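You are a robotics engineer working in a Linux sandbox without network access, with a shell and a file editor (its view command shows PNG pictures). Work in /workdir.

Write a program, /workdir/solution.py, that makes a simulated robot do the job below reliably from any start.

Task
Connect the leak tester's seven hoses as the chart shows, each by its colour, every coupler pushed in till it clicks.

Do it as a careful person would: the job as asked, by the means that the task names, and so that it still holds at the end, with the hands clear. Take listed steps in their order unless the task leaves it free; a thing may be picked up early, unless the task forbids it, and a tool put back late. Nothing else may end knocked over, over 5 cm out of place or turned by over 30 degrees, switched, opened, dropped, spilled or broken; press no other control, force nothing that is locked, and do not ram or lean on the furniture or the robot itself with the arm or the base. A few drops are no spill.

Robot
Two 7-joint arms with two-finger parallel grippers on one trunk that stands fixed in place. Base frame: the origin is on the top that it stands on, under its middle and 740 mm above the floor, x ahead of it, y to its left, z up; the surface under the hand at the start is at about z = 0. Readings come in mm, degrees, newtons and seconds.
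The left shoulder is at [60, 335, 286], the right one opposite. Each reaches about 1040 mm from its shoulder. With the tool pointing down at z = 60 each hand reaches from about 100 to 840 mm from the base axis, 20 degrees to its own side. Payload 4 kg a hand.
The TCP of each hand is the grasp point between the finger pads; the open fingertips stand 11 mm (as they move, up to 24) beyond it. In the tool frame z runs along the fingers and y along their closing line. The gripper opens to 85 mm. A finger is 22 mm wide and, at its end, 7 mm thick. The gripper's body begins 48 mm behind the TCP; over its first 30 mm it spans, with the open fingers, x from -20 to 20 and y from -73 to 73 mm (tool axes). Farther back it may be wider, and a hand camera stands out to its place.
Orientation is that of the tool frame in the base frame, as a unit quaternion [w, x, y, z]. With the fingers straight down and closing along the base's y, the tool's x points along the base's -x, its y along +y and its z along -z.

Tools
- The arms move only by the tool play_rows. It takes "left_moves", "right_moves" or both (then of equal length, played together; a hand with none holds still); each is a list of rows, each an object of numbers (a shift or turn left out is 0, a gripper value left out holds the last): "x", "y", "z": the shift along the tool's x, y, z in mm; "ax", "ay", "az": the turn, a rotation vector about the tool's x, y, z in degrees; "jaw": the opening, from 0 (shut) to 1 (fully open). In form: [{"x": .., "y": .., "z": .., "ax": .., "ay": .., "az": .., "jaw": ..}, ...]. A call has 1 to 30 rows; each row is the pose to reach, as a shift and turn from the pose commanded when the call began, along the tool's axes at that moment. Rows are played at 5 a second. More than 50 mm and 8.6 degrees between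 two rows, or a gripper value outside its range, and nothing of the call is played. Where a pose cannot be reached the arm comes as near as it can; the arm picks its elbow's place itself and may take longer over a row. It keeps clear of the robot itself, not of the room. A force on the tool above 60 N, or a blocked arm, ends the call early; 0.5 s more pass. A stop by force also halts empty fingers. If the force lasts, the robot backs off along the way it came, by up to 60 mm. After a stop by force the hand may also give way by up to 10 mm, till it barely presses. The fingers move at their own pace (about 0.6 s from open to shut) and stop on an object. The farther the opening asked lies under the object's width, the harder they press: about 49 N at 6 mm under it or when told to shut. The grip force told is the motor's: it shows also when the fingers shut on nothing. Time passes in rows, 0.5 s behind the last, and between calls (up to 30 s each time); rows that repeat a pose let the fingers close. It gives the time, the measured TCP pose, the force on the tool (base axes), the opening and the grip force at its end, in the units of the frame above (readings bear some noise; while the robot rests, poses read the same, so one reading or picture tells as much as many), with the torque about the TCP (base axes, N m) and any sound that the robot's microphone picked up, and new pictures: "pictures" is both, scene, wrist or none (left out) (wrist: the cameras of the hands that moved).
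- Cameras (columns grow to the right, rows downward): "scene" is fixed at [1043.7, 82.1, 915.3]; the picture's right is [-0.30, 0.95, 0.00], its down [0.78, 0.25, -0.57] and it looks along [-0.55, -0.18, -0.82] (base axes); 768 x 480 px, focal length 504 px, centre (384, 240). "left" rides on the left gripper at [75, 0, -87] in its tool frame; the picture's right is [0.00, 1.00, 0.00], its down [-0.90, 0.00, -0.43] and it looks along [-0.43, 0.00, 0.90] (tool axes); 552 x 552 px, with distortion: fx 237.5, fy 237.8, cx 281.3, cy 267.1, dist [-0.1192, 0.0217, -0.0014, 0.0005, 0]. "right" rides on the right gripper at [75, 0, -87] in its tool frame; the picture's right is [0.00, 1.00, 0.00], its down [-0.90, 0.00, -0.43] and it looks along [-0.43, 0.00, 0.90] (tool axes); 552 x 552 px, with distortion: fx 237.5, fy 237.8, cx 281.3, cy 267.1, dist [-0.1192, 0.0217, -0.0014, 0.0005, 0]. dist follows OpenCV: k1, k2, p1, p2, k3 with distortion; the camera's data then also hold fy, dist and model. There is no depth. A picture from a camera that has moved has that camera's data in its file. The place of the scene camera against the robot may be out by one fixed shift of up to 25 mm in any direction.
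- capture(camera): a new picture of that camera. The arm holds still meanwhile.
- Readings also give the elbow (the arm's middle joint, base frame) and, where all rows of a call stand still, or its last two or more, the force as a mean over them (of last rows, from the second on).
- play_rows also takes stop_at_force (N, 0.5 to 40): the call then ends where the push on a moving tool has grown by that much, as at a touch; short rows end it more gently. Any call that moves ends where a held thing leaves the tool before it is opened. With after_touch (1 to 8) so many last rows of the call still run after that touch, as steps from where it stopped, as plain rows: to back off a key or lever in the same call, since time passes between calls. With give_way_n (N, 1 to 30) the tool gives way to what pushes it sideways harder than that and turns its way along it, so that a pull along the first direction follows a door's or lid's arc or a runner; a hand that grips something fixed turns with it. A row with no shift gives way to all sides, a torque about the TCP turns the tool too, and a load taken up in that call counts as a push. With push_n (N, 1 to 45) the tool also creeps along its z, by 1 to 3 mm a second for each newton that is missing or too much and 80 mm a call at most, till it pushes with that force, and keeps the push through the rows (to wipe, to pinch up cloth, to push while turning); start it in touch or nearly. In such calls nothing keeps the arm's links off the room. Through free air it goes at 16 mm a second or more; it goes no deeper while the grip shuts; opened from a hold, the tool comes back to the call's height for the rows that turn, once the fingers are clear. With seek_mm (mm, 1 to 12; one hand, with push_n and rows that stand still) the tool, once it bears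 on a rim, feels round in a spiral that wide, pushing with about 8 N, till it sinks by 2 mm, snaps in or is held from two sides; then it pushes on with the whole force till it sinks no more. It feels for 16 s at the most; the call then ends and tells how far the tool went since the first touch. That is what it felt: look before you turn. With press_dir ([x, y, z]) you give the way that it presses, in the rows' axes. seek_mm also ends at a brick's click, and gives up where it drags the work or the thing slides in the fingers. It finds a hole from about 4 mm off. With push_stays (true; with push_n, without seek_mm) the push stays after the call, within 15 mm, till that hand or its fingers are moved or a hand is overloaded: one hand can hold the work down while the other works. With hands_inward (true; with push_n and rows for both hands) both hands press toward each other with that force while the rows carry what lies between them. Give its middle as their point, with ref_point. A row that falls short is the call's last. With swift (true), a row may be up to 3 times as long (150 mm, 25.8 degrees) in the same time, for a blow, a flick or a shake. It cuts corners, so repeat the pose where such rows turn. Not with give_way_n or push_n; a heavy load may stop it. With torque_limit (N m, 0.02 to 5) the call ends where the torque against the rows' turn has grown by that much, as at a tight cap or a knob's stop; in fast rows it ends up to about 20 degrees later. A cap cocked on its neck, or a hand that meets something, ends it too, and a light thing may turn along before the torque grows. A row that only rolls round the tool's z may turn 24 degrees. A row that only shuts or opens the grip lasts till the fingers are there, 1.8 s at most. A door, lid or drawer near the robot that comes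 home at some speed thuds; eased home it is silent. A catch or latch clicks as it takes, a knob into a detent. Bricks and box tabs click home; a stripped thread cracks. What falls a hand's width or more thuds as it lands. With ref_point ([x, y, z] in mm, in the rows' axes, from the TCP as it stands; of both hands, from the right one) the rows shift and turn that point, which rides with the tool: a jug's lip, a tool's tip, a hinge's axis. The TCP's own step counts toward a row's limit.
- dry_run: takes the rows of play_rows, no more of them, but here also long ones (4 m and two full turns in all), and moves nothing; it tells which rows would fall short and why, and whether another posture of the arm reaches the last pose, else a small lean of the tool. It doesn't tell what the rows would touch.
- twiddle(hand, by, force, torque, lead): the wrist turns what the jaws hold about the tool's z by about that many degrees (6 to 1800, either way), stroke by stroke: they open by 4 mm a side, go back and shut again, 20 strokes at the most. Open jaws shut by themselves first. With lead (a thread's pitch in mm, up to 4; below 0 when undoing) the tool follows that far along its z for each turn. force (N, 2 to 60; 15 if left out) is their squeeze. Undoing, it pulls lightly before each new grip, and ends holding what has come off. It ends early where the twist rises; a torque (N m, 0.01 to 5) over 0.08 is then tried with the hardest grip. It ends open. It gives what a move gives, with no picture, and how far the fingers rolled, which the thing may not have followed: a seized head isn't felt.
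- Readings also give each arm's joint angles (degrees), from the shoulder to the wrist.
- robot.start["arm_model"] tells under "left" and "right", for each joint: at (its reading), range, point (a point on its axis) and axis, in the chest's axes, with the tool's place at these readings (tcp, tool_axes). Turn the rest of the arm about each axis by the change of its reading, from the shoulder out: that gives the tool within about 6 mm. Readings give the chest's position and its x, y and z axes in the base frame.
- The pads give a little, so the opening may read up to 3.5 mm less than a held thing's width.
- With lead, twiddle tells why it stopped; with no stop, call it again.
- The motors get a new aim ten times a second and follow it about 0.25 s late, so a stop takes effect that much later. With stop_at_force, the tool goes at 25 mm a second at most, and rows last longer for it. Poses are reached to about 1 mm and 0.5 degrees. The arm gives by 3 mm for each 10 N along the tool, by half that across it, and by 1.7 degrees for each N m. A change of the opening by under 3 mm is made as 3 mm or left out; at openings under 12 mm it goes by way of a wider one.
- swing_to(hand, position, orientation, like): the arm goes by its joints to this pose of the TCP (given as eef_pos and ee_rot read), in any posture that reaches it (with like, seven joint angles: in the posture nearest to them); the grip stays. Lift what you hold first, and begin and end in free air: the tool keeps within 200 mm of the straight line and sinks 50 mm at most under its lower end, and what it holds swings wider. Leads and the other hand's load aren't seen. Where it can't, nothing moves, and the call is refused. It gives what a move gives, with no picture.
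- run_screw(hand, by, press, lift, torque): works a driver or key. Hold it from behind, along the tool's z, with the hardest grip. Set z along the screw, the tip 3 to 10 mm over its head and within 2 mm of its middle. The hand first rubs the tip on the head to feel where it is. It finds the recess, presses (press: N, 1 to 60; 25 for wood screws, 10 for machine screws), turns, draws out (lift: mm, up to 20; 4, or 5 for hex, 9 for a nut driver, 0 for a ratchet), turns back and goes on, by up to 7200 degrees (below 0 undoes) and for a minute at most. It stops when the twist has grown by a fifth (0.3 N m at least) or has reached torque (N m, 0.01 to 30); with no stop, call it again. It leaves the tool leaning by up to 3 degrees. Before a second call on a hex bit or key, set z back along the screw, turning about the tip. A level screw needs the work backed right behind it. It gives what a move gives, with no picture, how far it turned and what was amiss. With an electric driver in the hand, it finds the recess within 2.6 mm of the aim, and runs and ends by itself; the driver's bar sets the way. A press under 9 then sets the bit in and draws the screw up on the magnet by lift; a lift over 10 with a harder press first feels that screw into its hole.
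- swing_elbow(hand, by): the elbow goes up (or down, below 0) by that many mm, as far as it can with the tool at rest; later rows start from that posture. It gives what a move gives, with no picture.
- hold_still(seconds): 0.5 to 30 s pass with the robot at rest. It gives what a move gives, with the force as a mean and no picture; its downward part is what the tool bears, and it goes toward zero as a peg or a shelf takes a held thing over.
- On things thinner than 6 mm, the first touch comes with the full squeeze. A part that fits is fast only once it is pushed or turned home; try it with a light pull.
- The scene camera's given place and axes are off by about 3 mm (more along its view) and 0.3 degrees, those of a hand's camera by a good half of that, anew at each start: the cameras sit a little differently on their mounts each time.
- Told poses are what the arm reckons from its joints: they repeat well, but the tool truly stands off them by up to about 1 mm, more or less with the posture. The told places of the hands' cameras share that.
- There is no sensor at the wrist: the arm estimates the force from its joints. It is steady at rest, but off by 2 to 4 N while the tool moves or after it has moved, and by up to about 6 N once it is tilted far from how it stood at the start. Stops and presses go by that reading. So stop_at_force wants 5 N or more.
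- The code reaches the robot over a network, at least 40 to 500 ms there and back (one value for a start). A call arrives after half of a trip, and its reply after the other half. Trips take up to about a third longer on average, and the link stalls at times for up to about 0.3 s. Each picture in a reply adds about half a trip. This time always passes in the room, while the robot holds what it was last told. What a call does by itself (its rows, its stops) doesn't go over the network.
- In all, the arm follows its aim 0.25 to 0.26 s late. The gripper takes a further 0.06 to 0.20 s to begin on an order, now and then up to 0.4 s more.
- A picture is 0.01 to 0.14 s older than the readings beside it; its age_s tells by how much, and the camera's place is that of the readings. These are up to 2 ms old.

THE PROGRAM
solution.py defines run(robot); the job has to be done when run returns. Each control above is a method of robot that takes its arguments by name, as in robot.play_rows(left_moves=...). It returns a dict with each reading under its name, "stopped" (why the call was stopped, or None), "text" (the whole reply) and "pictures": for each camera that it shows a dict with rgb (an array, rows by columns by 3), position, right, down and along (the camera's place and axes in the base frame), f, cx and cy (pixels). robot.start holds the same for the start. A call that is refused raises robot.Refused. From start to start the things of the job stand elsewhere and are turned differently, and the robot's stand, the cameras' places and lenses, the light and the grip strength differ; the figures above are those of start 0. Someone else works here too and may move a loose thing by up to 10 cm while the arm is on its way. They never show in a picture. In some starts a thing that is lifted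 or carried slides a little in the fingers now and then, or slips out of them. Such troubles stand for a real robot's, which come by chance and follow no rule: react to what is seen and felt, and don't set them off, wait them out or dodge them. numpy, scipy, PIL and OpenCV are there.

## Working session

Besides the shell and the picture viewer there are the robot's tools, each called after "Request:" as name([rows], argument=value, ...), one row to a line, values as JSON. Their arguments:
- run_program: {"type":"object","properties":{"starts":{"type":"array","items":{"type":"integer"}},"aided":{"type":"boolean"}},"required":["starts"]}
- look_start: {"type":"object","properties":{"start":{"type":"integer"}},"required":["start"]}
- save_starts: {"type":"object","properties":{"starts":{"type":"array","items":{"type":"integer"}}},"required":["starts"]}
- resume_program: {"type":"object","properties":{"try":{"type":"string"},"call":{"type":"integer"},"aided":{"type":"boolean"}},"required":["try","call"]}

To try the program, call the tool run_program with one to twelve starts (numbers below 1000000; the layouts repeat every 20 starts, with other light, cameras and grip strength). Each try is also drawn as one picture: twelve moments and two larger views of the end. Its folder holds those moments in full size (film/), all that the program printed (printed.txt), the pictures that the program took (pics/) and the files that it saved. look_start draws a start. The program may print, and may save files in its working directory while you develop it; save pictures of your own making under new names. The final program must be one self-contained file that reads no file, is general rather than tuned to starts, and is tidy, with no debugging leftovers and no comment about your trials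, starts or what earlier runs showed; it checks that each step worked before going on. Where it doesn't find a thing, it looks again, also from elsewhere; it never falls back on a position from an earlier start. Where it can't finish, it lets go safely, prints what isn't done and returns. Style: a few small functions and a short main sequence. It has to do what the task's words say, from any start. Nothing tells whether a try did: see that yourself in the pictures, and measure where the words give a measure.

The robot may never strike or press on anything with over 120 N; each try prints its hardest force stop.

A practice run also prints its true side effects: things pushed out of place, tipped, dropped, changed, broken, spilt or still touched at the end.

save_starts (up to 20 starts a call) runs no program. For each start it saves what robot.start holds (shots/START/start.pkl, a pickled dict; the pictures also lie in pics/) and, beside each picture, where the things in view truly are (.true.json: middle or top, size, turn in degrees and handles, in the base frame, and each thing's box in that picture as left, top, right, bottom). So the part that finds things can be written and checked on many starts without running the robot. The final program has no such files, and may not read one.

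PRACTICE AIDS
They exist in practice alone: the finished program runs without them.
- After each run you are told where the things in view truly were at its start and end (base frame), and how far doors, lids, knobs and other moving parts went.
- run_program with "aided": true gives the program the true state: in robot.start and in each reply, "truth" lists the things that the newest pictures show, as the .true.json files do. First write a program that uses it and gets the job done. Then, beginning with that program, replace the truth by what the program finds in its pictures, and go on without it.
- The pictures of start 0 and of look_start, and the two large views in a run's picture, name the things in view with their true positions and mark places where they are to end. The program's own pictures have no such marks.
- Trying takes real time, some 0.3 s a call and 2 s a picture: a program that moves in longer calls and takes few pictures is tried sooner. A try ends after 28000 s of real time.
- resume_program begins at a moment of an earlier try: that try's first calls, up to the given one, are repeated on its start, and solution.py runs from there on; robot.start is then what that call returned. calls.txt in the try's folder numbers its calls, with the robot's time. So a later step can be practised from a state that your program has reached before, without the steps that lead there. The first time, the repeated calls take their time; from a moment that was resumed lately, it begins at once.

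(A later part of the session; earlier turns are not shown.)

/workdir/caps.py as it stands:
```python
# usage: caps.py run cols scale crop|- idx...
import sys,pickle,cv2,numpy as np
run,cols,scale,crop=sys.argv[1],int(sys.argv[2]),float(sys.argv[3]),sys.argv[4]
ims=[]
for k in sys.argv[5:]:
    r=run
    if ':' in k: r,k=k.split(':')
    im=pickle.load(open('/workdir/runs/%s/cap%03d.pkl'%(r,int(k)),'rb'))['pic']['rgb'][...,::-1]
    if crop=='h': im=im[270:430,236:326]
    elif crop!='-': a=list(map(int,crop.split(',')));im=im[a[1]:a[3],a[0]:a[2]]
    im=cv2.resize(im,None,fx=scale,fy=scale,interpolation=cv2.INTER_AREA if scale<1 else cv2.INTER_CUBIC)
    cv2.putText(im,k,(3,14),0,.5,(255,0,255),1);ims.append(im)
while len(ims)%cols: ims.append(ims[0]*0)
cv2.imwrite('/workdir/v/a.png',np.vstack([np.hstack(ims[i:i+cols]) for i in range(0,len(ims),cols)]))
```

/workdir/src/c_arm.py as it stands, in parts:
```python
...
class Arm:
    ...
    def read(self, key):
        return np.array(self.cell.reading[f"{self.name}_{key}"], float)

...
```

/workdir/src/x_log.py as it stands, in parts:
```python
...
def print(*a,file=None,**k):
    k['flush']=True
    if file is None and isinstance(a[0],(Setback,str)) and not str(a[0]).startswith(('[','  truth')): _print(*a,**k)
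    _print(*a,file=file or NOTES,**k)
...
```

View /workdir/runs/017_start4/film.png

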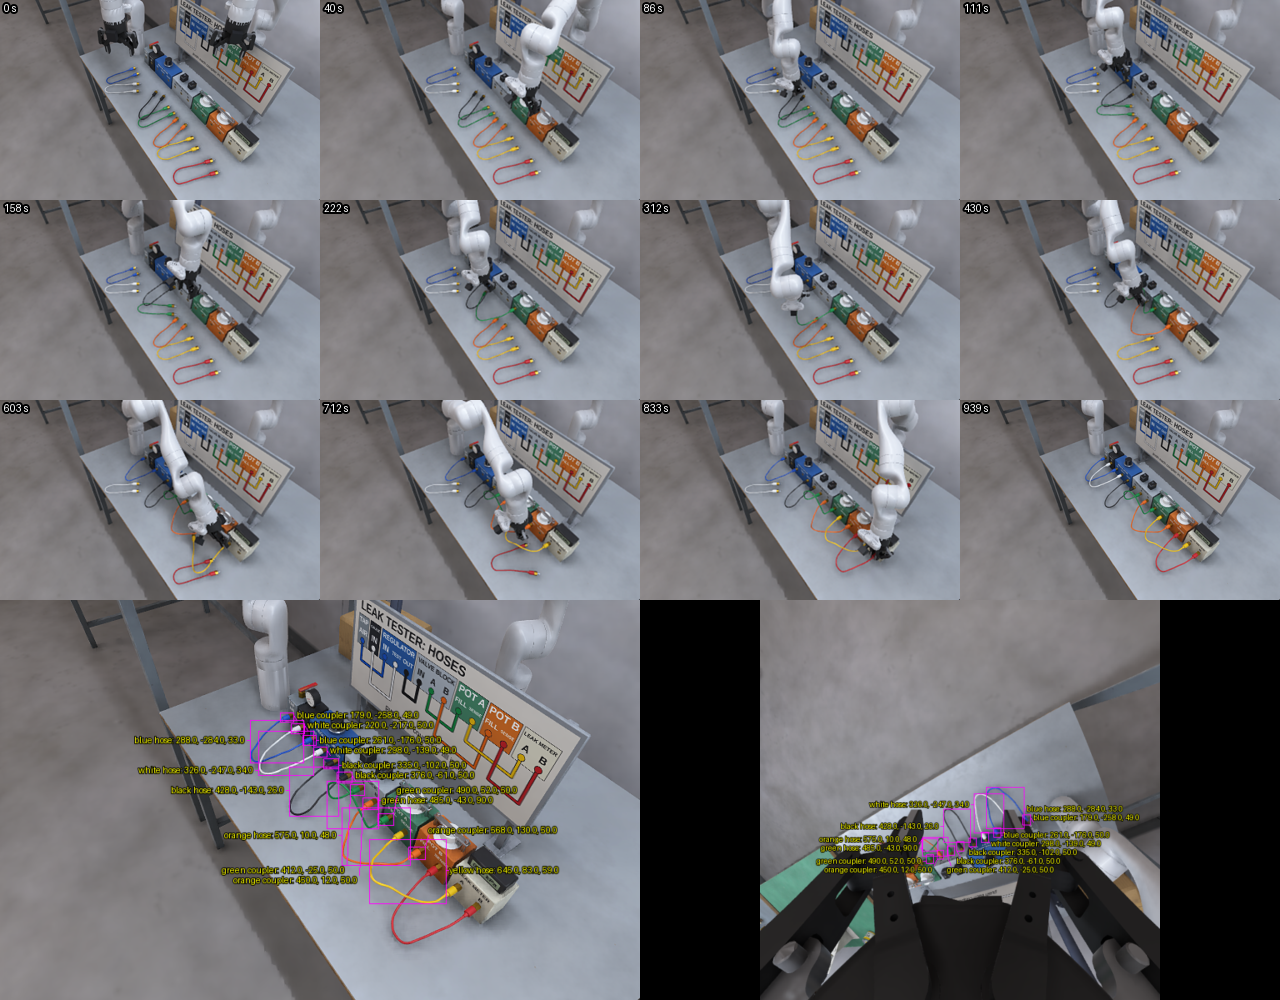

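```bash
cd /workdir; python caps.py 017_start0 4 1 40,0,512,330 152 182 275 288 292 304 315 334 512 525 538 606; sed -n 279,286p runs/017_start0/log.txt | cut -c1-170; sed -n 293,313p runs/017_start0/log.txt| cut -c1-200; sed -n 515,523p runs/017_start0/log.txt | cut -c1-170
```

```text
279 play_ r 400.9 [ 78.7 675.3 105. ] [36 61 -2 51 -3 38  9] [-0.8 -0.8  0.6] 0.0  []
280 swing r 402.0 [ 93.2 689.1  80.8] [34 65 -2 46 -3 39 10] [-0.4 -0.2  0. ] 0.0  []
281 play_ r 404.4 [ 93.2 709.1  46.1] [35 72 -2 38 -3 41 10] [-0.5 -0.2 -1.2] 0.0  []
282 play_ r 405.3 [ 79.3 709.   46.1] [36 71 -2 39 -3 40  9] [-0.6 -0.   0.5] 26.0  []
283 play_ r 407.1 [ 79.2 720.5  27.3] [36 75 -2 34 -3 42  8] [-1.1 -0.   0.4] 26.0  []
284 play_ r 408.2 [ 79.2 720.4  27.4] [36 75 -2 34 -3 42  8] [-1.1 -0.1  0.3] 0.0  []
285 play_ r 409.6 [ 79.5 680.4  96.2] [36 62 -2 50 -3 38  9] [-0.2 -0.2 -1.1] 0.0  []
286 play_ r 411.0 [ 79.1 680.6  96.1] [36 62 -2 49 -3 38  9] [-0.2 -1.1 -0.5] 60.4  []
293 play_ r 425.9 [105.  623.4 102.1] [  21   59  -10   60  -26   41 -107] [-1.2 -0.2  0.9] 0.0  []
294 swing r 427.1 [111.8 639.8  80.9] [  27   59   -2   64  -34   31 -115] [-0.7 -0.  -0.2] 0.0  []
295 play_ r 429.5 [105.1 662.2  47.7] [  29   64   -1   58  -34   31 -116] [-1.2 -0.2  0.2] 0.0  []
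296 play_ r 430.9 [ 84.4 651.2  45.5] [  31   62   -1   64  -35   27 -116] [ 4.6 -1.  -1.4] 29.6  []
297 play_ r 432.4 [ 79.8 664.2  29.5] [  31   65    0   60  -36   27 -117] [ 1.5 -1.5  1.7] 29.6  []
298 play_ r 433.6 [ 76.7 664.6  30. ] [  31   65   -1   60  -35   27 -116] [-1.6 -0.4  3.5] 14.8  []
299 play_ r 435.0 [ 76.9 663.8 108.3] [  33   59    4   58  -34   36 -122] [-1.3  0.8 -0.2] 14.8  []
300 swing r 437.8 [ 92.9 654.9 130. ] [ 26  60  -5  52 -30  45 -99] [-2.2  0.5 -0.8] 14.8  []
301 swing r 439.7 [ 74.2 645.1 132.5] [ 20  63 -14  49 -28  51 -75] [-0.7 -0.4 -0.3] 14.8  []
302 swing r 441.7 [ 70.1 592.8 105.2] [ 14  69 -24  45 -22  64 -50] [-1.3  0.1  0.6] 14.8  []
303 swing r 442.6 [ 69.4 593.4  70.7] [ 14  71 -24  46 -22  62 -48] [-0.6  0.4  0.8] 14.8  []
304 captu r 442.6 [ 69.4 593.4  70.7] [ 14  71 -24  46 -22  62 -48] [-0.6  0.4  0.8] 14.8  
305 swing r 443.8 [ 63.1 596.3  76.9] [ 15  71 -23  45 -22  62 -49] [-0.1  0.7 -0.1] 14.8  []
306 play_ r 446.0 [ 49.1 596.8  77.2] [ 16  69 -23  49 -22  58 -50] [ 9.3 -0.4  0.6] 14.8  []
307 swing r 446.9 [ 53.7 596.3  70.2] [ 15  71 -23  47 -23  60 -49] [-1.4  0.3 -0.5] 14.4  []
308 play_ r 448.4 [ 49.1 596.6  69. ] [ 16  70 -23  49 -23  58 -49] [ 8.9 -0.5  0.2] 14.4  []
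309 swing r 449.3 [ 53.8 596.5  67. ] [ 15  71 -23  47 -23  60 -49] [-0.7  0.4  0.5] 14.4  []
310 play_ r 450.9 [ 49.3 596.5  66.2] [ 16  70 -23  48 -23  58 -49] [10.  -0.7  0.2] 14.4  []
311 swing r 452.0 [ 49.8 596.8  72.5] [ 15  70 -23  48 -23  60 -49] [-0.4  0.3  0.2] 0.0 stopped (right hand): the held thing left the tool; the commanded pose []
312 play_ r 453.1 [ 83.3 577.4 115.5] [ 12  66 -23  48 -23  64 -49] [-1.9  0.1  0. ] 0.0  []
313 play_ r 454.5 [ 83.2 577.5 115.1] [ 12  66 -23  48 -23  64 -49] [-1.8  0.1  0. ] 60.0  []
515 swing r 780.0 [185.2 559.7 119.8] [  26   61    2   40   -8   70 -141] [-0.1  0.7  0.9] 60.0  []
516 play_ r 781.4 [185.2 559.7 119.9] [  26   61    2   40   -8   70 -141] [-0.2  0.6  1. ] 0.0  []
517 swing r 782.5 [196.9 568.7  92.5] [  25   65    2   37   -8   70 -140] [-0.3  0.3  0.2] 0.0  []
518 play_ r 784.9 [194.4 575.6  53. ] [  26   68    2   37   -9   67 -140] [-0.1 -0.4  0.7] 0.0  []
519 play_ r 785.8 [180.8 570.7  53.7] [  27   66    2   41   -9   65 -141] [ 1.1  0.1 -0.7] 26.0  []
520 play_ r 787.4 [180.2 574.   31.1] [  27   69    2   40   -9   63 -140] [ 0.5 -0.2  0.3] 26.0  []
521 play_ r 788.6 [180.5 574.7  31.9] [  27   69    2   40   -9   64 -140] [-0.4  0.2  0. ] 0.0  []
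522 play_ r 790.1 [184.2 561.2 110.5] [  26   62    3   41   -9   70 -140] [-0.1  0.5 -0.9] 0.0  []
523 play_ r 791.2 [184.3 561.4 110.9] [  26   62    3   41   -9   70 -140] [-0.1  0.2 -1. ] 60.0  []
```

View /workdir/v/a.png

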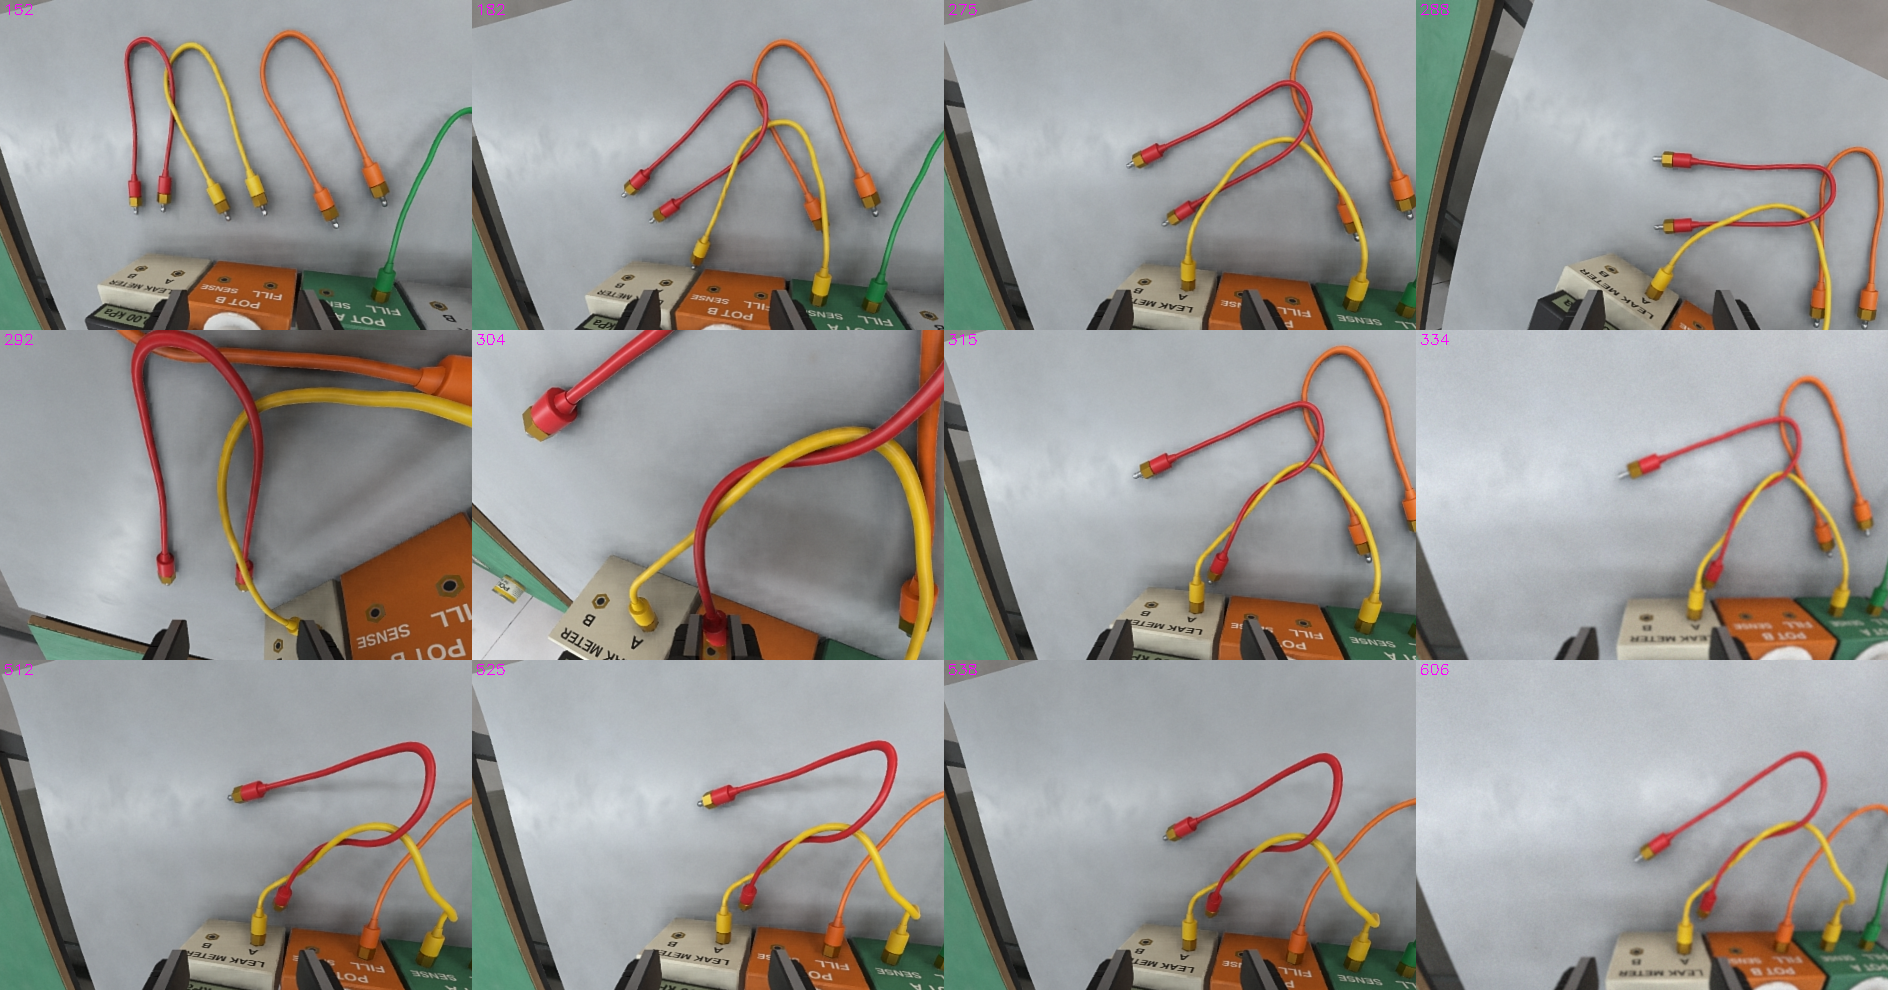

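```bash
cd /workdir; cat > nt.sh <<'E'
#!/bin/bash
grep -v -E "^(press|touch|    fit|way down|relaxed|  truth err)" runs/$1/notes.txt | sed -E 's/([0-9]\.[0-9]{2})[0-9]+/\1/g; s/ squint [-0-9.]+ strength \[[0-9. ]+\]//; s/ +/ /g; s/\[ /[/g; s/ \]/]/g; s/ crowd / c/; s/ 18 ([lr])/ \1/; s/ 480 ([lr])/ S\1/; s/ aside / a/; s/\] \[([0-9]+)\] found/,\1]/; s/\.0( |$)/\1/g; s/ \[inf inf\] \[0 -4 0 0\]/ X/; s/^plan/p/; s/ \(the readings.*//; s/; the commanded.*//; s/the fingers have not shut.*/EMPTY/; s/the [a-z]* coupler //; s/needs another grip/regrip/; s/^(== [a-z]+ [0-9]+) .*/\1/' | cut -c1-130 | tr '\n' '|' | sed 's/|==/\n==/g' | if [ -z "$2" ]; then sed -E '/PLUGGED/{s/\|p [^|]*//g;s/\|\[[0-9]+\] (hover|port)[^|]*//g;s/\|shut[^|]*//}'; else cat; fi; echo
E
./nt.sh 017_start1 | head -n 13;  ./nt.sh 017_start6; ./nt.sh 017_start3
```

```text
[3,5] [147 9 8]y26 [126 57 8]y28|[7,9] [181 132 8]y-3 [178 177 8]y1|[11,13] [89 214 8]y3 [92 162 8]y2|[15,17] [59 313 8]y-26 [82 359 8]y-27|[19,21] [128 512 8]y-8 [122 461 8]y-8|[23,25] [137 556 8]y2 [132 601 8]y13|[27,29] [66 643 8]y-16 [77 691 8]y-16
== green 0|[31,33] [59 313 8]y-26 [82 359 8]y-27|PLUGGED 8
== green 0|[64,66] [61 332 8]y29|PLUGGED 6
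== red 0|[94,96] [78 689 8]y-17 [67 641 8]y-16|PLUGGED 11
== red 0|[127,129] [79 730 8]y-46|PLUGGED 13
== black 0|[156,158] [89 213 8]y2 [92 161 8]y2|PLUGGED 5
== black 0|[198,200] [89 156 8]y28|PLUGGED 4
== orange 0|[230,232] [123 459 8]y-9 [129 508 8]y-7|PLUGGED 7
== orange 0|[262,264] [112 502 8]y-58|PLUGGED 10
== yellow 0|[293,295] [155 550 8]y58 [129 570 8]y69|PLUGGED 9
== yellow 0|[327,329] [76 588 8]y26|p 12 l X c0.07|p 12 Sr [7.7 7.3] [0 0 -20 2] c0.00|shut 3.9 0 a27 26|!! EMPTY
== yellow 1|[340,342] [82 594 8]y24|p 12 l [18.8 inf] [0 0 5 0] c0.23|[347] hover [-1.6 -4.] -7 0.66|shut 1.1 0 a-27 30|!! EMPTY
== yellow 2|[357,359] [70 580 34]y21t-18|p 12 l X c0.55|p 12 Sl [5.9 12.3] [0 0 -10 2] c0.00|shut 0.4 6 a-14 26|lay down 90 565 0 3.6|!! regrip
[3,5] [126 2 8]y30 [101 47 8]y31|[7,9] [180 119 8]y4 [175 170 8]y5|[11,13] [151 273 8]y-4 [148 222 8]y-4|[15,17] [67 354 8]y-5 [62 303 8]y-5|[19,21] [91 432 8]y-31 [116 477 8]y-30|[23,25] [167 553 8]y-10 [175 603 8]y-9|[27,29] [120 741 8]y9 [129 690 8]y9
== green 0|[31,33] [62 303 8]y-5 [67 354 8]y-6|PLUGGED 8
== green 0|[64,66] [66 326 8]y32|PLUGGED 6
== orange 0|[95,97] [116 479 8]y-32 [90 433 8]y-31|PLUGGED 10
== orange 0|[127,129] [79 453 8]y36|PLUGGED 7
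== blue 0|[160,162] [127 3 8]y31 [100 49 8]y31|PLUGGED 2
== blue 0|[191,193] [119 1 8]y56|PLUGGED 0
== red 0|[221,223] [129 693 8]y9 [120 744 8]y9|p 11 l X c0.00|p 13 l X c0.05|p 11 Sl [7.1 8.4] [25 0 -20 1] c0.00|shut -0.1 3.6 a14 26|lay down 75 618 25 3.4|!! regrip
== red 1|[239,241] [79 616 8]y33 [55 738 8]y-4|p 11 l [10.3 inf] [0 4 0 0] c0.00|p 13 l [12.4 inf] [0 4 0 0] c0.00|[243] hover [1. 1.2] -1 0.84|shut 0.4 15.1 a14 30|[255] port [6.1 -5.2] 1.06|!! has not clicked yet
== red 2|[276,278] [86 697 8]y-40 [30 596 48]y-6t-16|p 13 l [13.2 inf] [0 4 0 0] c0.00|p 11 54 l [24.2 26.8] [0 10 5 0] c0.95|[280] hover [0.5 0.] 0 0.55|shut 0.2 15.1 a-40 30|!! has not clicked yet
== red 3|[300,302] [86 697 8]y-40 [30 596 48]y-6t-12|p 13 l [14.4 inf] [0 4 0 0] c0.00|p 11 54 l [23.5 23.7] [0 10 5 0] c0.88|[304] hover [0.5 -0.2] -2 0.58|shut 0.4 15.7 a-40 30|!! has not clicked yet
== red 4|[325,327] [86 697 8]y-40 [29 595 47]y-6t-10|p 13 l [14. inf] [0 4 0 0] c0.00|p 11 54 l [26.7 27.5] [0 0 10 0] c0.96|[329] hover [0.5 -0.5] -1 0.57|shut 0.4 15.1 a-40 30|!! has not clicked yet
== red 5|[349,351] [86 697 8]y-40 [28 595 45]y-6t-24|p 13 l [13.6 inf] [0 4 0 0] c0.00|p 11 54 l [25.3 25.4] [0 10 5 0] c0.97|[353] hover [1. 1.] 1 0.56|shut -0 15.1 a-40 30|!! has not clicked yet
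== black 0|[374,376] [151 273 8]y-4 [148 222 8]y-4|PLUGGED 5
== black 0|[405,407] [66 188 8]y30|PLUGGED 4
== yellow 0|[434,436] [167 554 8]y-10 [175 605 8]y-10|PLUGGED 9
== yellow 0|[465,467] [123 621 21]y-63t-22|p 12 r [inf 5.2] [0 0 15 0] c0.00|[469] hover [10.2 0.8] -9 0.2|shut -0.1 3.6 a-14 30|lay down 90 613 -50 5.8|!! regrip
== yellow 1|[483,485] [86 624 10]y-46t-22|p 12 r [inf 6.5] [0 0 15 0] c0.00|[487] hover [5.9 -2.] -7 0.44|shut 1.3 15.1 a-14 30|[497] port [-0.5 -4.6] 1.4|!! has not clicked yet
== yellow 2|[513,515] [79 598 8]y-42|p 12 r [18.2 10.7] [0 -4 25 0] c0.00|p 12 Sr [10. 7.3] [25 0 10 5] c0.01|shut -0.3 3.9 a14 26|lay down 75 613 -50 3.8|!! regrip
== yellow 3|[530,532] [52 586 8]y-23|p 12 l X c0.03|p 12 Sr [8.4 5.2] [0 0 10 3] c0.00|shut -0.4 3.9 a14 26|lay down 90 556 0 4.7|!! regrip
== yellow 4|[547,549] [104 610 8]y131|p 12 l [15.7 inf] [0 -4 5 0] c0.00|p 12 Sr [10.1 9.1] [0 0 -30 3] c0.03|shut 0.4 0 a14 26|!! EMPTY
== yellow 5|[560,562] [104 611 8]y131|p 12 l [15.8 inf] [0 0 5 0] c0.00|[567] hover [2.8 2.2] -1 0.44|shut 0.9 16.8 a14 30|[579] port [6.6 -5.4] 0.89|!! has not clicked yet
== white 0|[599,601] [180 119 8]y6 [175 170 8]y6|PLUGGED 1
== white 0|[628,630] [114 192 8]y-58|PLUGGED 3
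== red 6|[660,662] [81 682 8]y-38 [86 674 30]y-39|p 13 l [17.8 inf] [0 4 5 0] c0.00|p 11 r [17.1 16.9] [0 4 35 0] c0.00|p 11 Sr [7.6 5.] [0 0 40 1] c0.00|shut -0.8 0 a14 26|!! EMPTY
== red 7|[673,675] [81 682 8]y-37 [32 597 49]y-5t-2|PLUGGED 11
== red 0|[695,697] [74 688 8]y-37|PLUGGED 13|not connected: [12] tries 25 pops 0|
[4,6] [127 12 8]y-30 [102 -33 8]y-30|[8,10] [84 100 8]y25 [68 147 8]y25|[12,14] [124 274 8]y-21 [115 229 8]y-22|[16,18] [80 405 8]y6 [87 353 8]y8|[20,22] [192 364 8]y6 [188 415 8]y4|[24,26] [217 465 8]y-7 [224 516 8]y-8|[28,30] [85 638 8]y-32 [58 594 8]y-32
== red 0|[32,34] [59 594 8]y-32 [86 638 8]y-32|PLUGGED 13
== red 0|[65,67] [58 611 8]y28|PLUGGED 11
== white 0|[95,97] [84 102 8]y25 [67 149 8]y25|PLUGGED 1
== white 0|[126,128] [35 147 8]y-8|PLUGGED 3
== green 0|[157,159] [79 406 8]y6 [86 355 8]y7|PLUGGED 8
== green 0|[188,190] [69 333 8]y35|PLUGGED 6
== blue 0|[218,220] [126 14 8]y-29 [101 -31 8]y-29|p 2 l X c0.00|p 0 l X c0.02|p 2 Sl [6.3 6.4] [-25 0 -30 1] c0.02|shut -0 3.6 a-14 26|lay down 90 104 -25 7.5|!! regrip
== blue 1|[235,237] [92 111 8]y-39 [61 -18 8]y1|PLUGGED 2
== blue 0|[270,272] [142 142 8]y49|p 0 l [25.7 26.1] [0 0 25 0] c0.64|[277] hover [0.2 -1.3] 1 0.1|!! is no longer where it was
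== blue 1|[281,283] [142 141 8]y43|p 0 l [25.2 30.3] [0 0 25 0] c0.64|[285] hover [1.1 -0.7] 3 0.09|shut 5.4 0 a40 30|!! EMPTY
== blue 2|[295,297] [141 50 8]y80|p 0 l [14.1 inf] [0 0 25 0] c0.00|p 0 Sl [13.7 18.3] [0 0 20 0] c0.00|[299] hover [-3.8 -1.] 2 0.6|shut 0.3 16.4 a14 26|lay down 75 1 50 107.1|!! regrip
== blue 3|[313,315] [118 33 8]y67|p 0 l [15.5 21.5] [0 0 25 0] c0.00|[317] hover [-3.5 -0.7] 2 0.53|shut -0.1 15.9 a14 30|[327] port [-2.9 -2.8] 1.22|!! has not clicked yet
== blue 4|[349,351] [25 -2 50]y-5t-12|p 0 54 r [19.8 15.9] [0 -10 5 0] c0.03|[355] hover [1.2 -0.3] 1 0.79|shut -0 15.6 a14 30|!! has not clicked yet
== blue 5|[376,378] [26 -2 51]y-2t-8|PLUGGED 0
== black 0|[400,402] [181 215 8]y-73 [94 156 8]y-48|PLUGGED 5
== black 0|[431,433]|[435,437]|[439,441] [69 101 8]y41|p 4 l [9.3 inf] [0 0 35 0] c0.00|[443] hover [0.5 -2.5] -4 0.12|!! is no longer where it was
== black 1|[447,449] [71 97 8]y29|p 4 l [7.6 inf] [0 0 35 0] c0.00|[451] hover [-2.3 2.5] 2 0.19|shut 6.1 0 a14 30|!! EMPTY
== black 2|[461,463]|[465,467]|[469,471]|[474,476] [49 110 8]y18|p 4 l [17.9 27.7] [0 -4 10 0] c0.65|p 4 Sl [10.2 12.9] [-25 0 0 5] c0.01|shut -0.2 4.4 a-40 26|lay down 105 200 0 4.5|!! regrip
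== black 3|[492,494] [60 114 8]y43|p 4 l [9.3 18.9] [0 -4 10 0] c0.01|[496] hover [-0.3 -0.2] -3 0.43|!! something is in the fingers' way
== black 4|[505,507] [59 103 8]y38|p 4 l [15.8 inf] [0 4 35 0] c0.31|p 4 Sl [11.1 14.] [-25 0 0 7] c0.00|shut -0.5 3.2 a-14 26|lay down 135 193 0 4.3|!! regrip
== black 5|[522,524] [129 139 8]y65|PLUGGED 4
== orange 0|[563,565] [188 418 8]y5 [192 366 8]y5|PLUGGED 10
== orange 0|[592,594] [151 397 8]y80|p 7 l [13. 25.1] [0 0 10 0] c0.63|[596] hover [-1. -1.] 1 0.66|shut 2.1 0 a-27 30|!! EMPTY
== orange 1|[606,608] [148 398 8]y81|p 7 l [6.7 17.4] [0 -4 10 0] c0.19|[610] hover [-1.2 -1.] 0 0.7|shut 2.1 0 a-27 30|!! EMPTY
== orange 2|[620,622] [148 398 8]y79|p 7 l [5.8 17.6] [0 0 15 0] c0.15|p 7 Sl [7.4 11.] [-25 0 20 2] c0.00|shut -0.1 4 a14 26|lay down 120 473 25 4|!! regrip
== orange 3|[637,639] [137 436 8]y64|PLUGGED 7|not connected: [9, 12] tries 25 pops 0|
```

```bash
cd /workdir; cat > pr.py <<'E'
import sys,re
only='-f' in sys.argv
for run in [a for a in sys.argv[1:] if a[0]!='-']:
    print(run)
    for blk in open(f'runs/{run}/notes.txt').read().split('== ')[1:]:
        L=blk.split('\n');T=[float(l.split()[4]) for l in L if l.startswith('touch')]
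        rows=[(float(l.split()[2]),int(re.search(r'F \[\s*(-?\d+)',l).group(1)),'*' if 'snap' in l else '!' if 'stopped: ' in l and 'None' not in l else '') for l in L if l.startswith('press')]
        if not rows or only and 'PLUGGED' in blk: continue
        rim=min(T) if T else rows[0][0];st=re.findall(r'strength \[([0-9.]+)',blk)
        print(' ',L[0].split()[:2],re.findall(r'\[(\d+)\] (?:port|hover)',blk),st,'n%d'%len(T),' '.join('%.1f/%d%s'%(d-rim,f,s) for d,f,s in rows))
E
python pr.py -f $(cd runs; ls -d 017_*); grep -A16 "\[255\] port" runs/017_start6/notes.txt | cut -c1-170; sed -n 255,274p runs/017_start6/log.txt | cut -c1-220
```

```text
017_start0
  ['red', '13'] ['610', '622'] ['38.'] n2 2.6/11 2.7/21 3.7/27 4.2/24 4.5/23 4.7/24 5.5/23 5.6/29 5.6/29
017_start1
017_start10
  ['black', '5'] ['264', '274'] ['44.7'] n4 3.0/9 5.3/17 5.3/22 5.3/28 5.4/28 6.8/26 8.1/25 8.3/23 8.6/24
017_start11
017_start2
017_start3
  ['blue', '3'] ['317', '327'] ['41.4'] n2 3.2/8 5.1/13 5.7/19 5.9/21 6.2/25 7.2/24 7.4/23 7.9/21 9.0/21 9.0/23 9.6/24
  ['blue', '4'] ['355'] [] n0 0.0/12 0.3/22 0.3/27 0.4/27 0.6/26 0.7/27 0.8/27 0.9/26
017_start4
017_start5
017_start6
  ['red', '1'] ['243', '255'] ['36.9'] n2 3.1/11 6.0/19 7.0/24 7.2/24 7.9/20 8.1/27 8.9/25 10.8/22 10.8/28 11.3/28
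  ['red', '2'] ['280'] [] n0 0.0/14 0.2/25 0.3/25 0.4/24 0.4/24 0.6/23 0.7/23
  ['red', '3'] ['304'] [] n0 0.0/12 0.1/24 0.1/24 0.3/23 0.4/23 0.4/26 0.5/27 0.6/26
  ['red', '4'] ['329'] [] n0 0.0/12 0.1/24 0.1/25 0.1/25 0.1/25 0.1/25 0.3/25
  ['red', '5'] ['353'] [] n0 0.0/12 0.0/24 -0.1/23 0.1/28 0.2/28 0.3/28 0.4/28 0.4/28
  ['yellow', '1'] ['487', '497'] ['48.6'] n3 17.5/3 23.6/2 28.6/5
  ['yellow', '5'] ['567', '579'] ['35.9'] n3 4.1/7 6.8/13 11.8/16 12.6/21 13.0/24 13.6/24 14.6/21
017_start7
  ['white', '0'] ['436', '448'] ['50.2'] n4 4.0/13 5.0/24 6.1/21 6.2/29 8.9/26 9.4/26 10.3/24 15.3/14
017_start8
017_start9
  ['yellow', '1'] ['459', '471'] ['44.7'] n4 3.3/9 2.9/14 3.7/19 5.4/21 5.5/21 5.8/21 5.8/24 8.4/22 8.8/21 8.9/21
  ['yellow', '2'] ['503'] [] n0 0.0/12 1.6/21 2.1/27 2.2/27 2.3/26 2.4/27 2.5/26 2.6/24
  ['yellow', '3'] ['528'] [] n0 0.0/13 -0.2/23 -0.1/25 -0.1/25 0.1/25 0.2/25 1.9/28 2.0/26
[255] port [ 6.1 -5.2] 1.06 squint 0.0 strength [36.9]
touch 0 6.5 depth 3.6 [-0.1  7.8] [ 0 -1  0] F [ 8  3 -2]
touch 0 -1 depth 6.1 [-0.7 -0.6] [ 0 -1  0] F [ 8  2 -1]
press depth 6.7 [-0.8 -0.6] [ 0 -1  0] F [11  2 -4] 5
press depth 9.6 [-0.6 -0.5] [ 0 -1  0] F [19  3 -5] 5
press depth 10.6 [-0.9  0.2] [0 0 0] F [24  3 -5] 5
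press depth 10.8 [-1.2  1.3] [0 0 0] F [24  2 -4] 4
press depth 11.5 [-1.1  1.5] [0 0 0] F [20  0 -2] 3
press depth 11.7 [-1.2  1.7] [ 0 -1  0] F [27  3 -4] 3
press depth 12.5 [-1.   2.2] [ 0 -1  0] F [25  2 -4] 2
press depth 14.4 [-0.6  1.8] [0 0 0] F [22  2 -4] 1
press depth 14.4 [-0.6  1.8] [0 0 0] F [28  2 -3] 1
press depth 14.9 [-0.9  1.8] [0 0 0] F [28  3 -3] 0
!! the red coupler has not clicked yet
== red 2 439.6
[276] [278] found [ 86 697   8]y-40 [ 30 596  48]y-6t-16
plan 13 18 l [13.2  inf] [0 4 0 0] crowd 0.00
255 captu l 413.0 [ 59.3 601.2  68.3] [ 35  55  31  70 -25  60  42] [-0.2  0.8  1.5] 15.1  
256 swing l 414.7 [ 52.3 595.3  75.3] [ 36  53  31  72 -25  59  42] [1.3 0.3 1.6] 15.1  []
257 play_ l 417.0 [ 39.6 595.3  76. ] [ 36  51  31  76 -25  56  43] [ 8.3  2.5 -1.5] 15.1  []
258 swing l 417.9 [ 43.7 595.5  67.7] [ 36  53  31  74 -25  57  42] [1.3 1.2 0.6] 15.1  []
259 play_ l 419.6 [ 37.1 594.8  67.6] [ 36  52  30  77 -25  55  44] [ 8.3  1.6 -1.3] 15.1  []
260 swing l 420.5 [ 37.2 594.8  67.3] [ 35  52  29  76 -23  56  42] [ 1.8  0.8 -2.1] 15.1  []
261 play_ l 421.3 [ 36.3 594.5  67.6] [ 34  51  28  78 -23  54  43] [11.3  2.1 -4. ] 15.1  []
262 play_ l 422.2 [ 33.6 594.9  67.7] [ 34  51  28  78 -23  54  43] [19.2  2.8 -5.3] 15.1  []
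263 play_ l 423.0 [ 32.7 594.6  68.4] [ 34  51  28  77 -23  55  42] [24.   3.5 -5.4] 15.1  []
264 play_ l 425.1 [ 32.5 594.3  69.5] [ 34  51  28  78 -23  55  42] [23.8  2.1 -3.6] 15.1  []
265 play_ l 427.1 [ 32.  594.4  69.7] [ 34  51  28  77 -22  56  42] [20.   0.5 -2. ] 15.1  []
266 play_ l 428.0 [ 31.5 594.2  69.9] [ 34  51  28  78 -22  54  42] [27.1  3.3 -3.5] 15.1  []
267 play_ l 430.0 [ 30.7 594.4  70.4] [ 34  50  28  78 -22  54  42] [25.   2.3 -3.5] 15.1  []
268 play_ l 432.1 [ 28.9 594.9  70. ] [ 34  51  29  78 -23  55  43] [21.6  1.7 -3.5] 15.1  []
269 play_ l 432.9 [ 28.8 594.8  70. ] [ 34  51  29  78 -23  54  43] [27.6  2.3 -3.1] 15.1  []
270 play_ l 434.9 [ 28.3 594.6  70. ] [ 34  50  28  79 -23  54  43] [27.9  2.6 -3.1] 15.1  []
271 swing l 435.9 [ 28.5 594.6  69.8] [ 34  51  28  78 -22  55  42] [ 2.6  0.5 -2.3] 15.1  []
272 play_ l 437.2 [ 28.5 595.2  70.8] [ 34  51  28  78 -22  55  42] [ 0.6  0.8 -0.3] 30.0  []
273 play_ l 438.4 [ 28.  590.2 129.4] [ 35  46  30  76 -20  62  40] [0.2 1.6 0.4] 30.0  []
274 play_ l 439.6 [ 28.1 590.8 129.7] [ 35  46  30  75 -20  62  40] [0.6 1.7 0.9] 59.9  []
```

```bash
cd /workdir; for s in 9 7 10 5 4; do echo "--- $s"; ./nt.sh 017_start$s | grep -v -E "^== [a-z]+ 0\|[^|]*\|PLUGGED [0-9]+$"; done;  python pr.py 017_start9 | grep yellow
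```

```text
--- 9
[4,6] [202 -10 8]y10 [193 41 8]y7|[8,10] [122 87 8]y-15 [135 139 8]y-14|[12,14] [129 239 8]y-24 [130 203 8]y20|[16,18] [108 366 8]y-29 [88 317 8]y-28|[20,22] [96 460 8]y33 [66 503 8]y36|[24,26] [184 465 8]y12 [168 522 8]y6|[28,30] [170 723 8]y-24 [148 676 8]y-24
== black 0|[246,248] [70 331 8]y-65|p 4 r [25.1 6.8] [0 0 25 0] c0.00|[252] hover [-1.5 -0.7] -8 0.38|!! something is in the fingers' way
== black 1|[261,263] [69 332 8]y-65|p 4 r [inf 7.6] [0 0 25 0] c0.00|[267] hover [-1.1 -1.] -8 0.38|shut 2.7 0 a-27 30|!! EMPTY
== black 2|[279,281] [50 319 8]y-32|p 4 l X c0.09|p 4 Sr [11. 7.7] [25 0 30 1] c0.01|shut -0.4 0 a-14 26|!! EMPTY
== black 3|[292,294] [50 313 8]y-31|p 4 l X c0.01|p 4 Sr [9.9 8.3] [25 0 10 1] c0.00|shut 0.1 0 a-14 26|!! EMPTY
== black 4|[305,307] [63 317 8]y-48|p 4 l X c0.02|p 4 Sr [11.6 7.7] [0 0 10 6] c0.00|shut -0.6 3.1 a14 26|lay down 105 227 0 5.4|!! regrip
== black 5|[322,324] [105 315 8]y-51|PLUGGED 4
== red 0|[354,356] [151 676 8]y-24 [172 724 8]y-24|p 11 l X c0.00|p 13 l X c0.18|p 11 Sr [8. 6.7] [-25 0 40 1] c0.02|shut 0.1 3.6 a14 26|lay down 75 616 0 4.9|!! regrip
== red 1|[371,373] [80 628 8]y-30 [170 716 8]y-64|PLUGGED 11
== yellow 0|[437,439] [143 446 8]y18 [128 476 8]y29|p 9 r [25. 15.7] [0 4 10 0] c0.81|p 12 r [11.6 8.1] [0 0 10 0] c0.00|[441] hover [0.2 -0.3] 0 0.55|shut 4 15.1 a-14 30|lay down 90 506 0 4.4|!! regrip
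== yellow 1|[455,457] [128 432 8]y24 [99 488 8]y21|p 9 r [19.5 10.] [0 4 10 0] c0.43|p 12 r [12.3 8.5] [0 -4 10 0] c0.00|[459] hover [1.8 -0.8] -2 0.56|shut -0.2 15.1 a27 26|[471] port [7.6 -3.] 1.17|!! has not clicked yet
== yellow 2|[496,498] [104 552 8]y51 [42 655 51]y6t-8|p 9 r [14.7 8.7] [0 4 0 0] c0.00|p 12 54 l [12.8 18.3] [0 10 0 0] c0.20|[503] hover [-6.5 -0.5] -2 0.54|shut -0 15.1 a-14 30|!! has not clicked yet
== yellow 3|[524,526] [101 552 8]y51 [34 655 54]y7t-14|p 9 r [16.3 16.3] [0 4 0 0] c0.00|p 12 54 l [11.2 23.9] [0 10 5 0] c0.00|[528] hover [-3.5 0.] -1 0.54|shut 0 15.6 a27 30|!! has not clicked yet
== yellow 4|[549,551] [100 552 8]y51 [30 656 52]y7t-16|PLUGGED 12
== blue 0|[637,639] [170 -12 8]y80|PLUGGED 0|not connected: [] tries 24 pops 0|
--- 7
[5,7] [100 -43 8]y25 [78 4 8]y25|[9,11] [158 102 8]y-13 [175 159 8]y-18|[13,15] [86 189 8]y-4 [84 137 8]y-6|[17,19] [91 251 8]y-5 [94 302 8]y-5|[21,23] [107 513 8]y31 [120 472 8]y26|[25,27] [96 571 8]y-6 [89 617 8]y-3|[29,31] [228 669 8]y37 [197 710 8]y37
== orange 0|[284,286] [94 424 8]y82 [72 439 8]y43|p 10 l X c0.03|p 7 r [19.2 8.5] [0 0 10 0] c0.19|[288] hover [5.3 1.] 0 0.48|!! something is in the fingers' way
== orange 1|[297,299] [94 425 8]y79 [73 438 8]y43|p 10 l X c0.47|p 7 r [24.4 11.2] [0 4 25 0] c0.25|[301] hover [3. 1.] 2 0.58|!! something is in the fingers' way
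== orange 2|[310,312] [94 427 8]y83 [70 439 8]y49|p 10 l X c0.61|p 7 r [27.3 16.2] [0 -4 10 0] c0.62|p 7 Sr [12.1 10.] [-25 0 10 4] c0.00|shut -0 2.3 a27 26|lay down 180 349 25 4.3|!! regrip
== orange 3|[327,329] [166 511 8]y-25 [173 388 8]y1|PLUGGED 10
== orange 0|[358,360] [155 409 8]y64|p 7 r [29.8 16.8] [0 0 10 0] c0.94|p 7 Sr [7. 2.5] [0 0 10 1] c0.00|shut 0 3.1 a14 26|lay down 135 484 25 2.8|!! regrip
== orange 1|[375,377] [122 463 8]y47|PLUGGED 7
== white 0|[432,434] [144 240 8]y-71|p 3 r [12.3 2.7] [0 0 15 0] c0.01|[436] hover [1.5 -1.7] -2 0.61|shut -0.4 16.9 a27 30|[448] port [8.1 1.5] 1.13|!! has not clicked yet
== white 1|[471,473] [28 171 47]y1t-12|PLUGGED 3
== red 0|[492,494] [230 669 8]y37 [199 710 8]y37|p 11 l X c0.00|p 13 l X c0.00|p 11 Sr [12.5 5.6] [25 0 -30 1] c0.00|shut -0.4 3.1 a14 26|lay down 90 594 25 6.1|!! regrip
== red 1|[509,511] [107 588 8]y35 [65 683 8]y7|PLUGGED 11
== red 0|[544,546] [62 679 8]y-25|p 13 l X c0.00|p 13 Sl [6.5 9.2] [0 0 -10 3] c0.00|shut 0.2 3.6 a-14 26|lay down 75 664 25 8.6|!! regrip
== red 1|[561,563] [76 708 8]y-34|PLUGGED 13|not connected: [] tries 21 pops 0|
--- 10
[4,6] [116 -52 8]y19 [100 -3 8]y18|[8,10] [87 78 8]y28 [63 124 8]y28|[12,14] [101 271 8]y-57 [77 246 8]y-17|[16,18] [90 352 8]y-16 [103 402 8]y-16|[20,22] [75 455 8]y9 [66 506 8]y9|[24,26] [163 531 8]y4 [159 583 8]y4|[28,30] [120 666 8]y-17 [134 716 8]y-17
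== black 0|[184,186] [35 222 61]y-5t-20|p 5 r [29.8 16.6] [0 0 10 0] c0.92|p 5 Sr [3.5 1.8] [0 0 10 1] c0.00|shut 0.4 3.6 a-14 26|lay down 90 282 0 2.9|!! regrip
== black 1|[201,203] [56 168 8]y53|p 5 r [18.7 6.2] [0 0 15 0] c0.00|[205] hover [1.9 -0.7] -11 0.59|!! something is in the fingers' way
== black 2|[214,216] [77 146 8]y65|p 5 l X c0.02|p 5 Sr [9.4 7.2] [-25 0 10 2] c0.00|shut 0 0 a14 26|!! EMPTY
== black 3|[227,229] [55 157 8]y46|p 5 r [inf 7.9] [0 -4 25 0] c0.00|[231] hover [1.5 0.5] -5 0.44|shut 1.4 15.7 a-27 30|lay down 90 255 25 8.5|!! the right arm was stopped: stopped (right hand): the force on the tool passed its limit at 65 N
== black 4|[247,249] [101 188 8]y93|p 5 r [16.8 5.6] [0 4 5 0] c0.00|p 5 Sr [12.5 9.8] [-25 0 20 6] c0.00|shut -0.5 0 a-14 26|!! EMPTY
== black 5|[260,262] [95 176 8]y78|p 5 r [20.8 4.9] [0 0 15 0] c0.00|[264] hover [4. -0.] -1 0.73|shut -0.1 15.1 a27 30|[274] port [1.9 0.9] 1.32|!! has not clicked yet
== red 0|[423,425] [135 717 8]y-16 [121 667 8]y-17|p 13 l X c0.18|p 11 l X c0.00|p 11 Sr [7.3 6.4] [-25 0 40 1] c0.00|shut -0.1 3.2 a14 26|lay down 75 637 -25 4.8|!! regrip
== red 1|[440,442] [136 710 8]y-56 [74 649 8]y-36|PLUGGED 11
== black 6|[569,571] [36 280 52]y3t-16|PLUGGED 5|not connected: [] tries 21 pops 0|
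--- 5
[4,6] [89 -12 8]y-29 [63 -57 8]y-29|[8,10] [168 127 8]y-11 [178 178 8]y-13|[12,14] [96 211 8]y-22 [76 164 8]y-21|[16,18] [92 351 8]y1 [92 299 8]y1|[20,22] [161 500 8]y-19 [21 550 49]y-2t8|[24,26] [131 563 8]y28 [106 608 8]y28|[28,30] [221 709 8]y-35 [192 666 8]y-35
== red 0|[405,407] [193 665 8]y-35 [222 708 8]y-35|p 11 l X c0.00|p 13 l X c0.33|p 11 Sr [13.1 5.] [-25 0 30 1] c0.00|shut -0.5 3.7 a14 26|lay down 90 575 0 7|!! regrip
== red 1|[422,424] [92 586 8]y-22 [216 700 8]y-81|PLUGGED 11
== red 0|[457,459] [221 693 8]y-106|p 13 l X c0.00|p 13 Sr [11.1 6.7] [25 0 30 1] c0.01|shut 0 3.7 a-14 26|lay down 75 663 0 107.6|!! regrip
== red 1|[474,476] [191 706 8]y-93|p 13 l X c0.05|p 13 Sr [16.3 9.4] [25 0 30 1] c0.01|shut 0 3.7 a-14 26|lay down 75 706 -50 107.1|!! regrip
== red 2|[491,493] [159 715 8]y-80|p 13 l X c0.00|p 13 Sr [22.9 9.5] [0 0 30 3] c0.01|shut 0 3.7 a-14 26|lay down 75 715 -50 11.6|!! regrip
== red 3|[508,510] [80 717 8]y-46|PLUGGED 13|not connected: [] tries 18 pops 0|
--- 4
[4,6] [111 46 8]y-9 [102 -6 8]y-10|[8,10] [146 106 8]y-32 [174 151 8]y-32|[12,14] [101 228 8]y24 [84 275 8]y24|[16,18] [105 378 8]y-9 [106 333 8]y-10|[20,22] [110 419 8]y10 [101 470 8]y10|[24,26] [117 531 10]y-17t-10 [131 581 8]y-16|[28,30] [137 705 8]y-20 [120 656 8]y-20
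== green 0|[125,127] [47 270 8]y10|p 6 r [17.5 6.1] [0 -4 15 0] c0.00|[129] hover [1. -0.2] 2 0.52|!! something is in the fingers' way
== green 1|[138,140] [57 259 8]y30|p 6 l X c0.00|p 6 Sr [9.1 6.1] [0 0 10 3] c0.00|shut -0.1 5.1 a14 26|lay down 90 334 25 2.4|!! regrip
== green 2|[155,157] [74 252 8]y43|p 6 l X c0.00|p 6 Sr [8.9 5.4] [0 0 10 3] c0.00|shut -0.2 5.1 a14 26|lay down 90 327 25 2.3|!! regrip
== green 3|[172,174] [94 256 8]y54|PLUGGED 6
== red 0|[396,398] [137 706 8]y-20 [119 658 8]y-20|p 13 l X c0.02|p 11 l X c0.00|p 11 Sr [6.7 4.8] [-25 0 30 1] c0.00|shut -0.5 3.6 a14 26|lay down 90 583 0 4.9|!! regrip
== red 1|[413,415] [90 595 8]y-14 [136 700 8]y-47|PLUGGED 11
== red 0|[446,448] [160 732 8]y-80|p 13 l X c0.02|p 13 Sr [19.9 7.9] [0 0 20 4] c0.00|shut -0.5 3.9 a-14 26|lay down 75 687 -50 12.5|!! regrip
== red 1|[463,465] [72 706 8]y-38|PLUGGED 13
== white 0|[527,529] [149 171 8]y-72|PLUGGED 3|not connected: [] tries 19 pops 0|
  ['yellow', '1'] ['459', '471'] ['44.7'] n4 3.3/9 2.9/14 3.7/19 5.4/21 5.5/21 5.8/21 5.8/24 8.4/22 8.8/21 8.9/21
  ['yellow', '2'] ['503'] [] n0 0.0/12 1.6/21 2.1/27 2.2/27 2.3/26 2.4/27 2.5/26 2.6/24
  ['yellow', '3'] ['528'] [] n0 0.0/13 -0.2/23 -0.1/25 -0.1/25 0.1/25 0.2/25 1.9/28 2.0/26
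  ['yellow', '4'] ['553'] [] n0 0.0/14 0.1/20 0.1/25 0.3/26*
  ['yellow', '0'] ['578', '588'] ['48.4'] n2 2.7/8 4.9/12 6.3/19 6.3/22 6.6/26 11.5/21*
```

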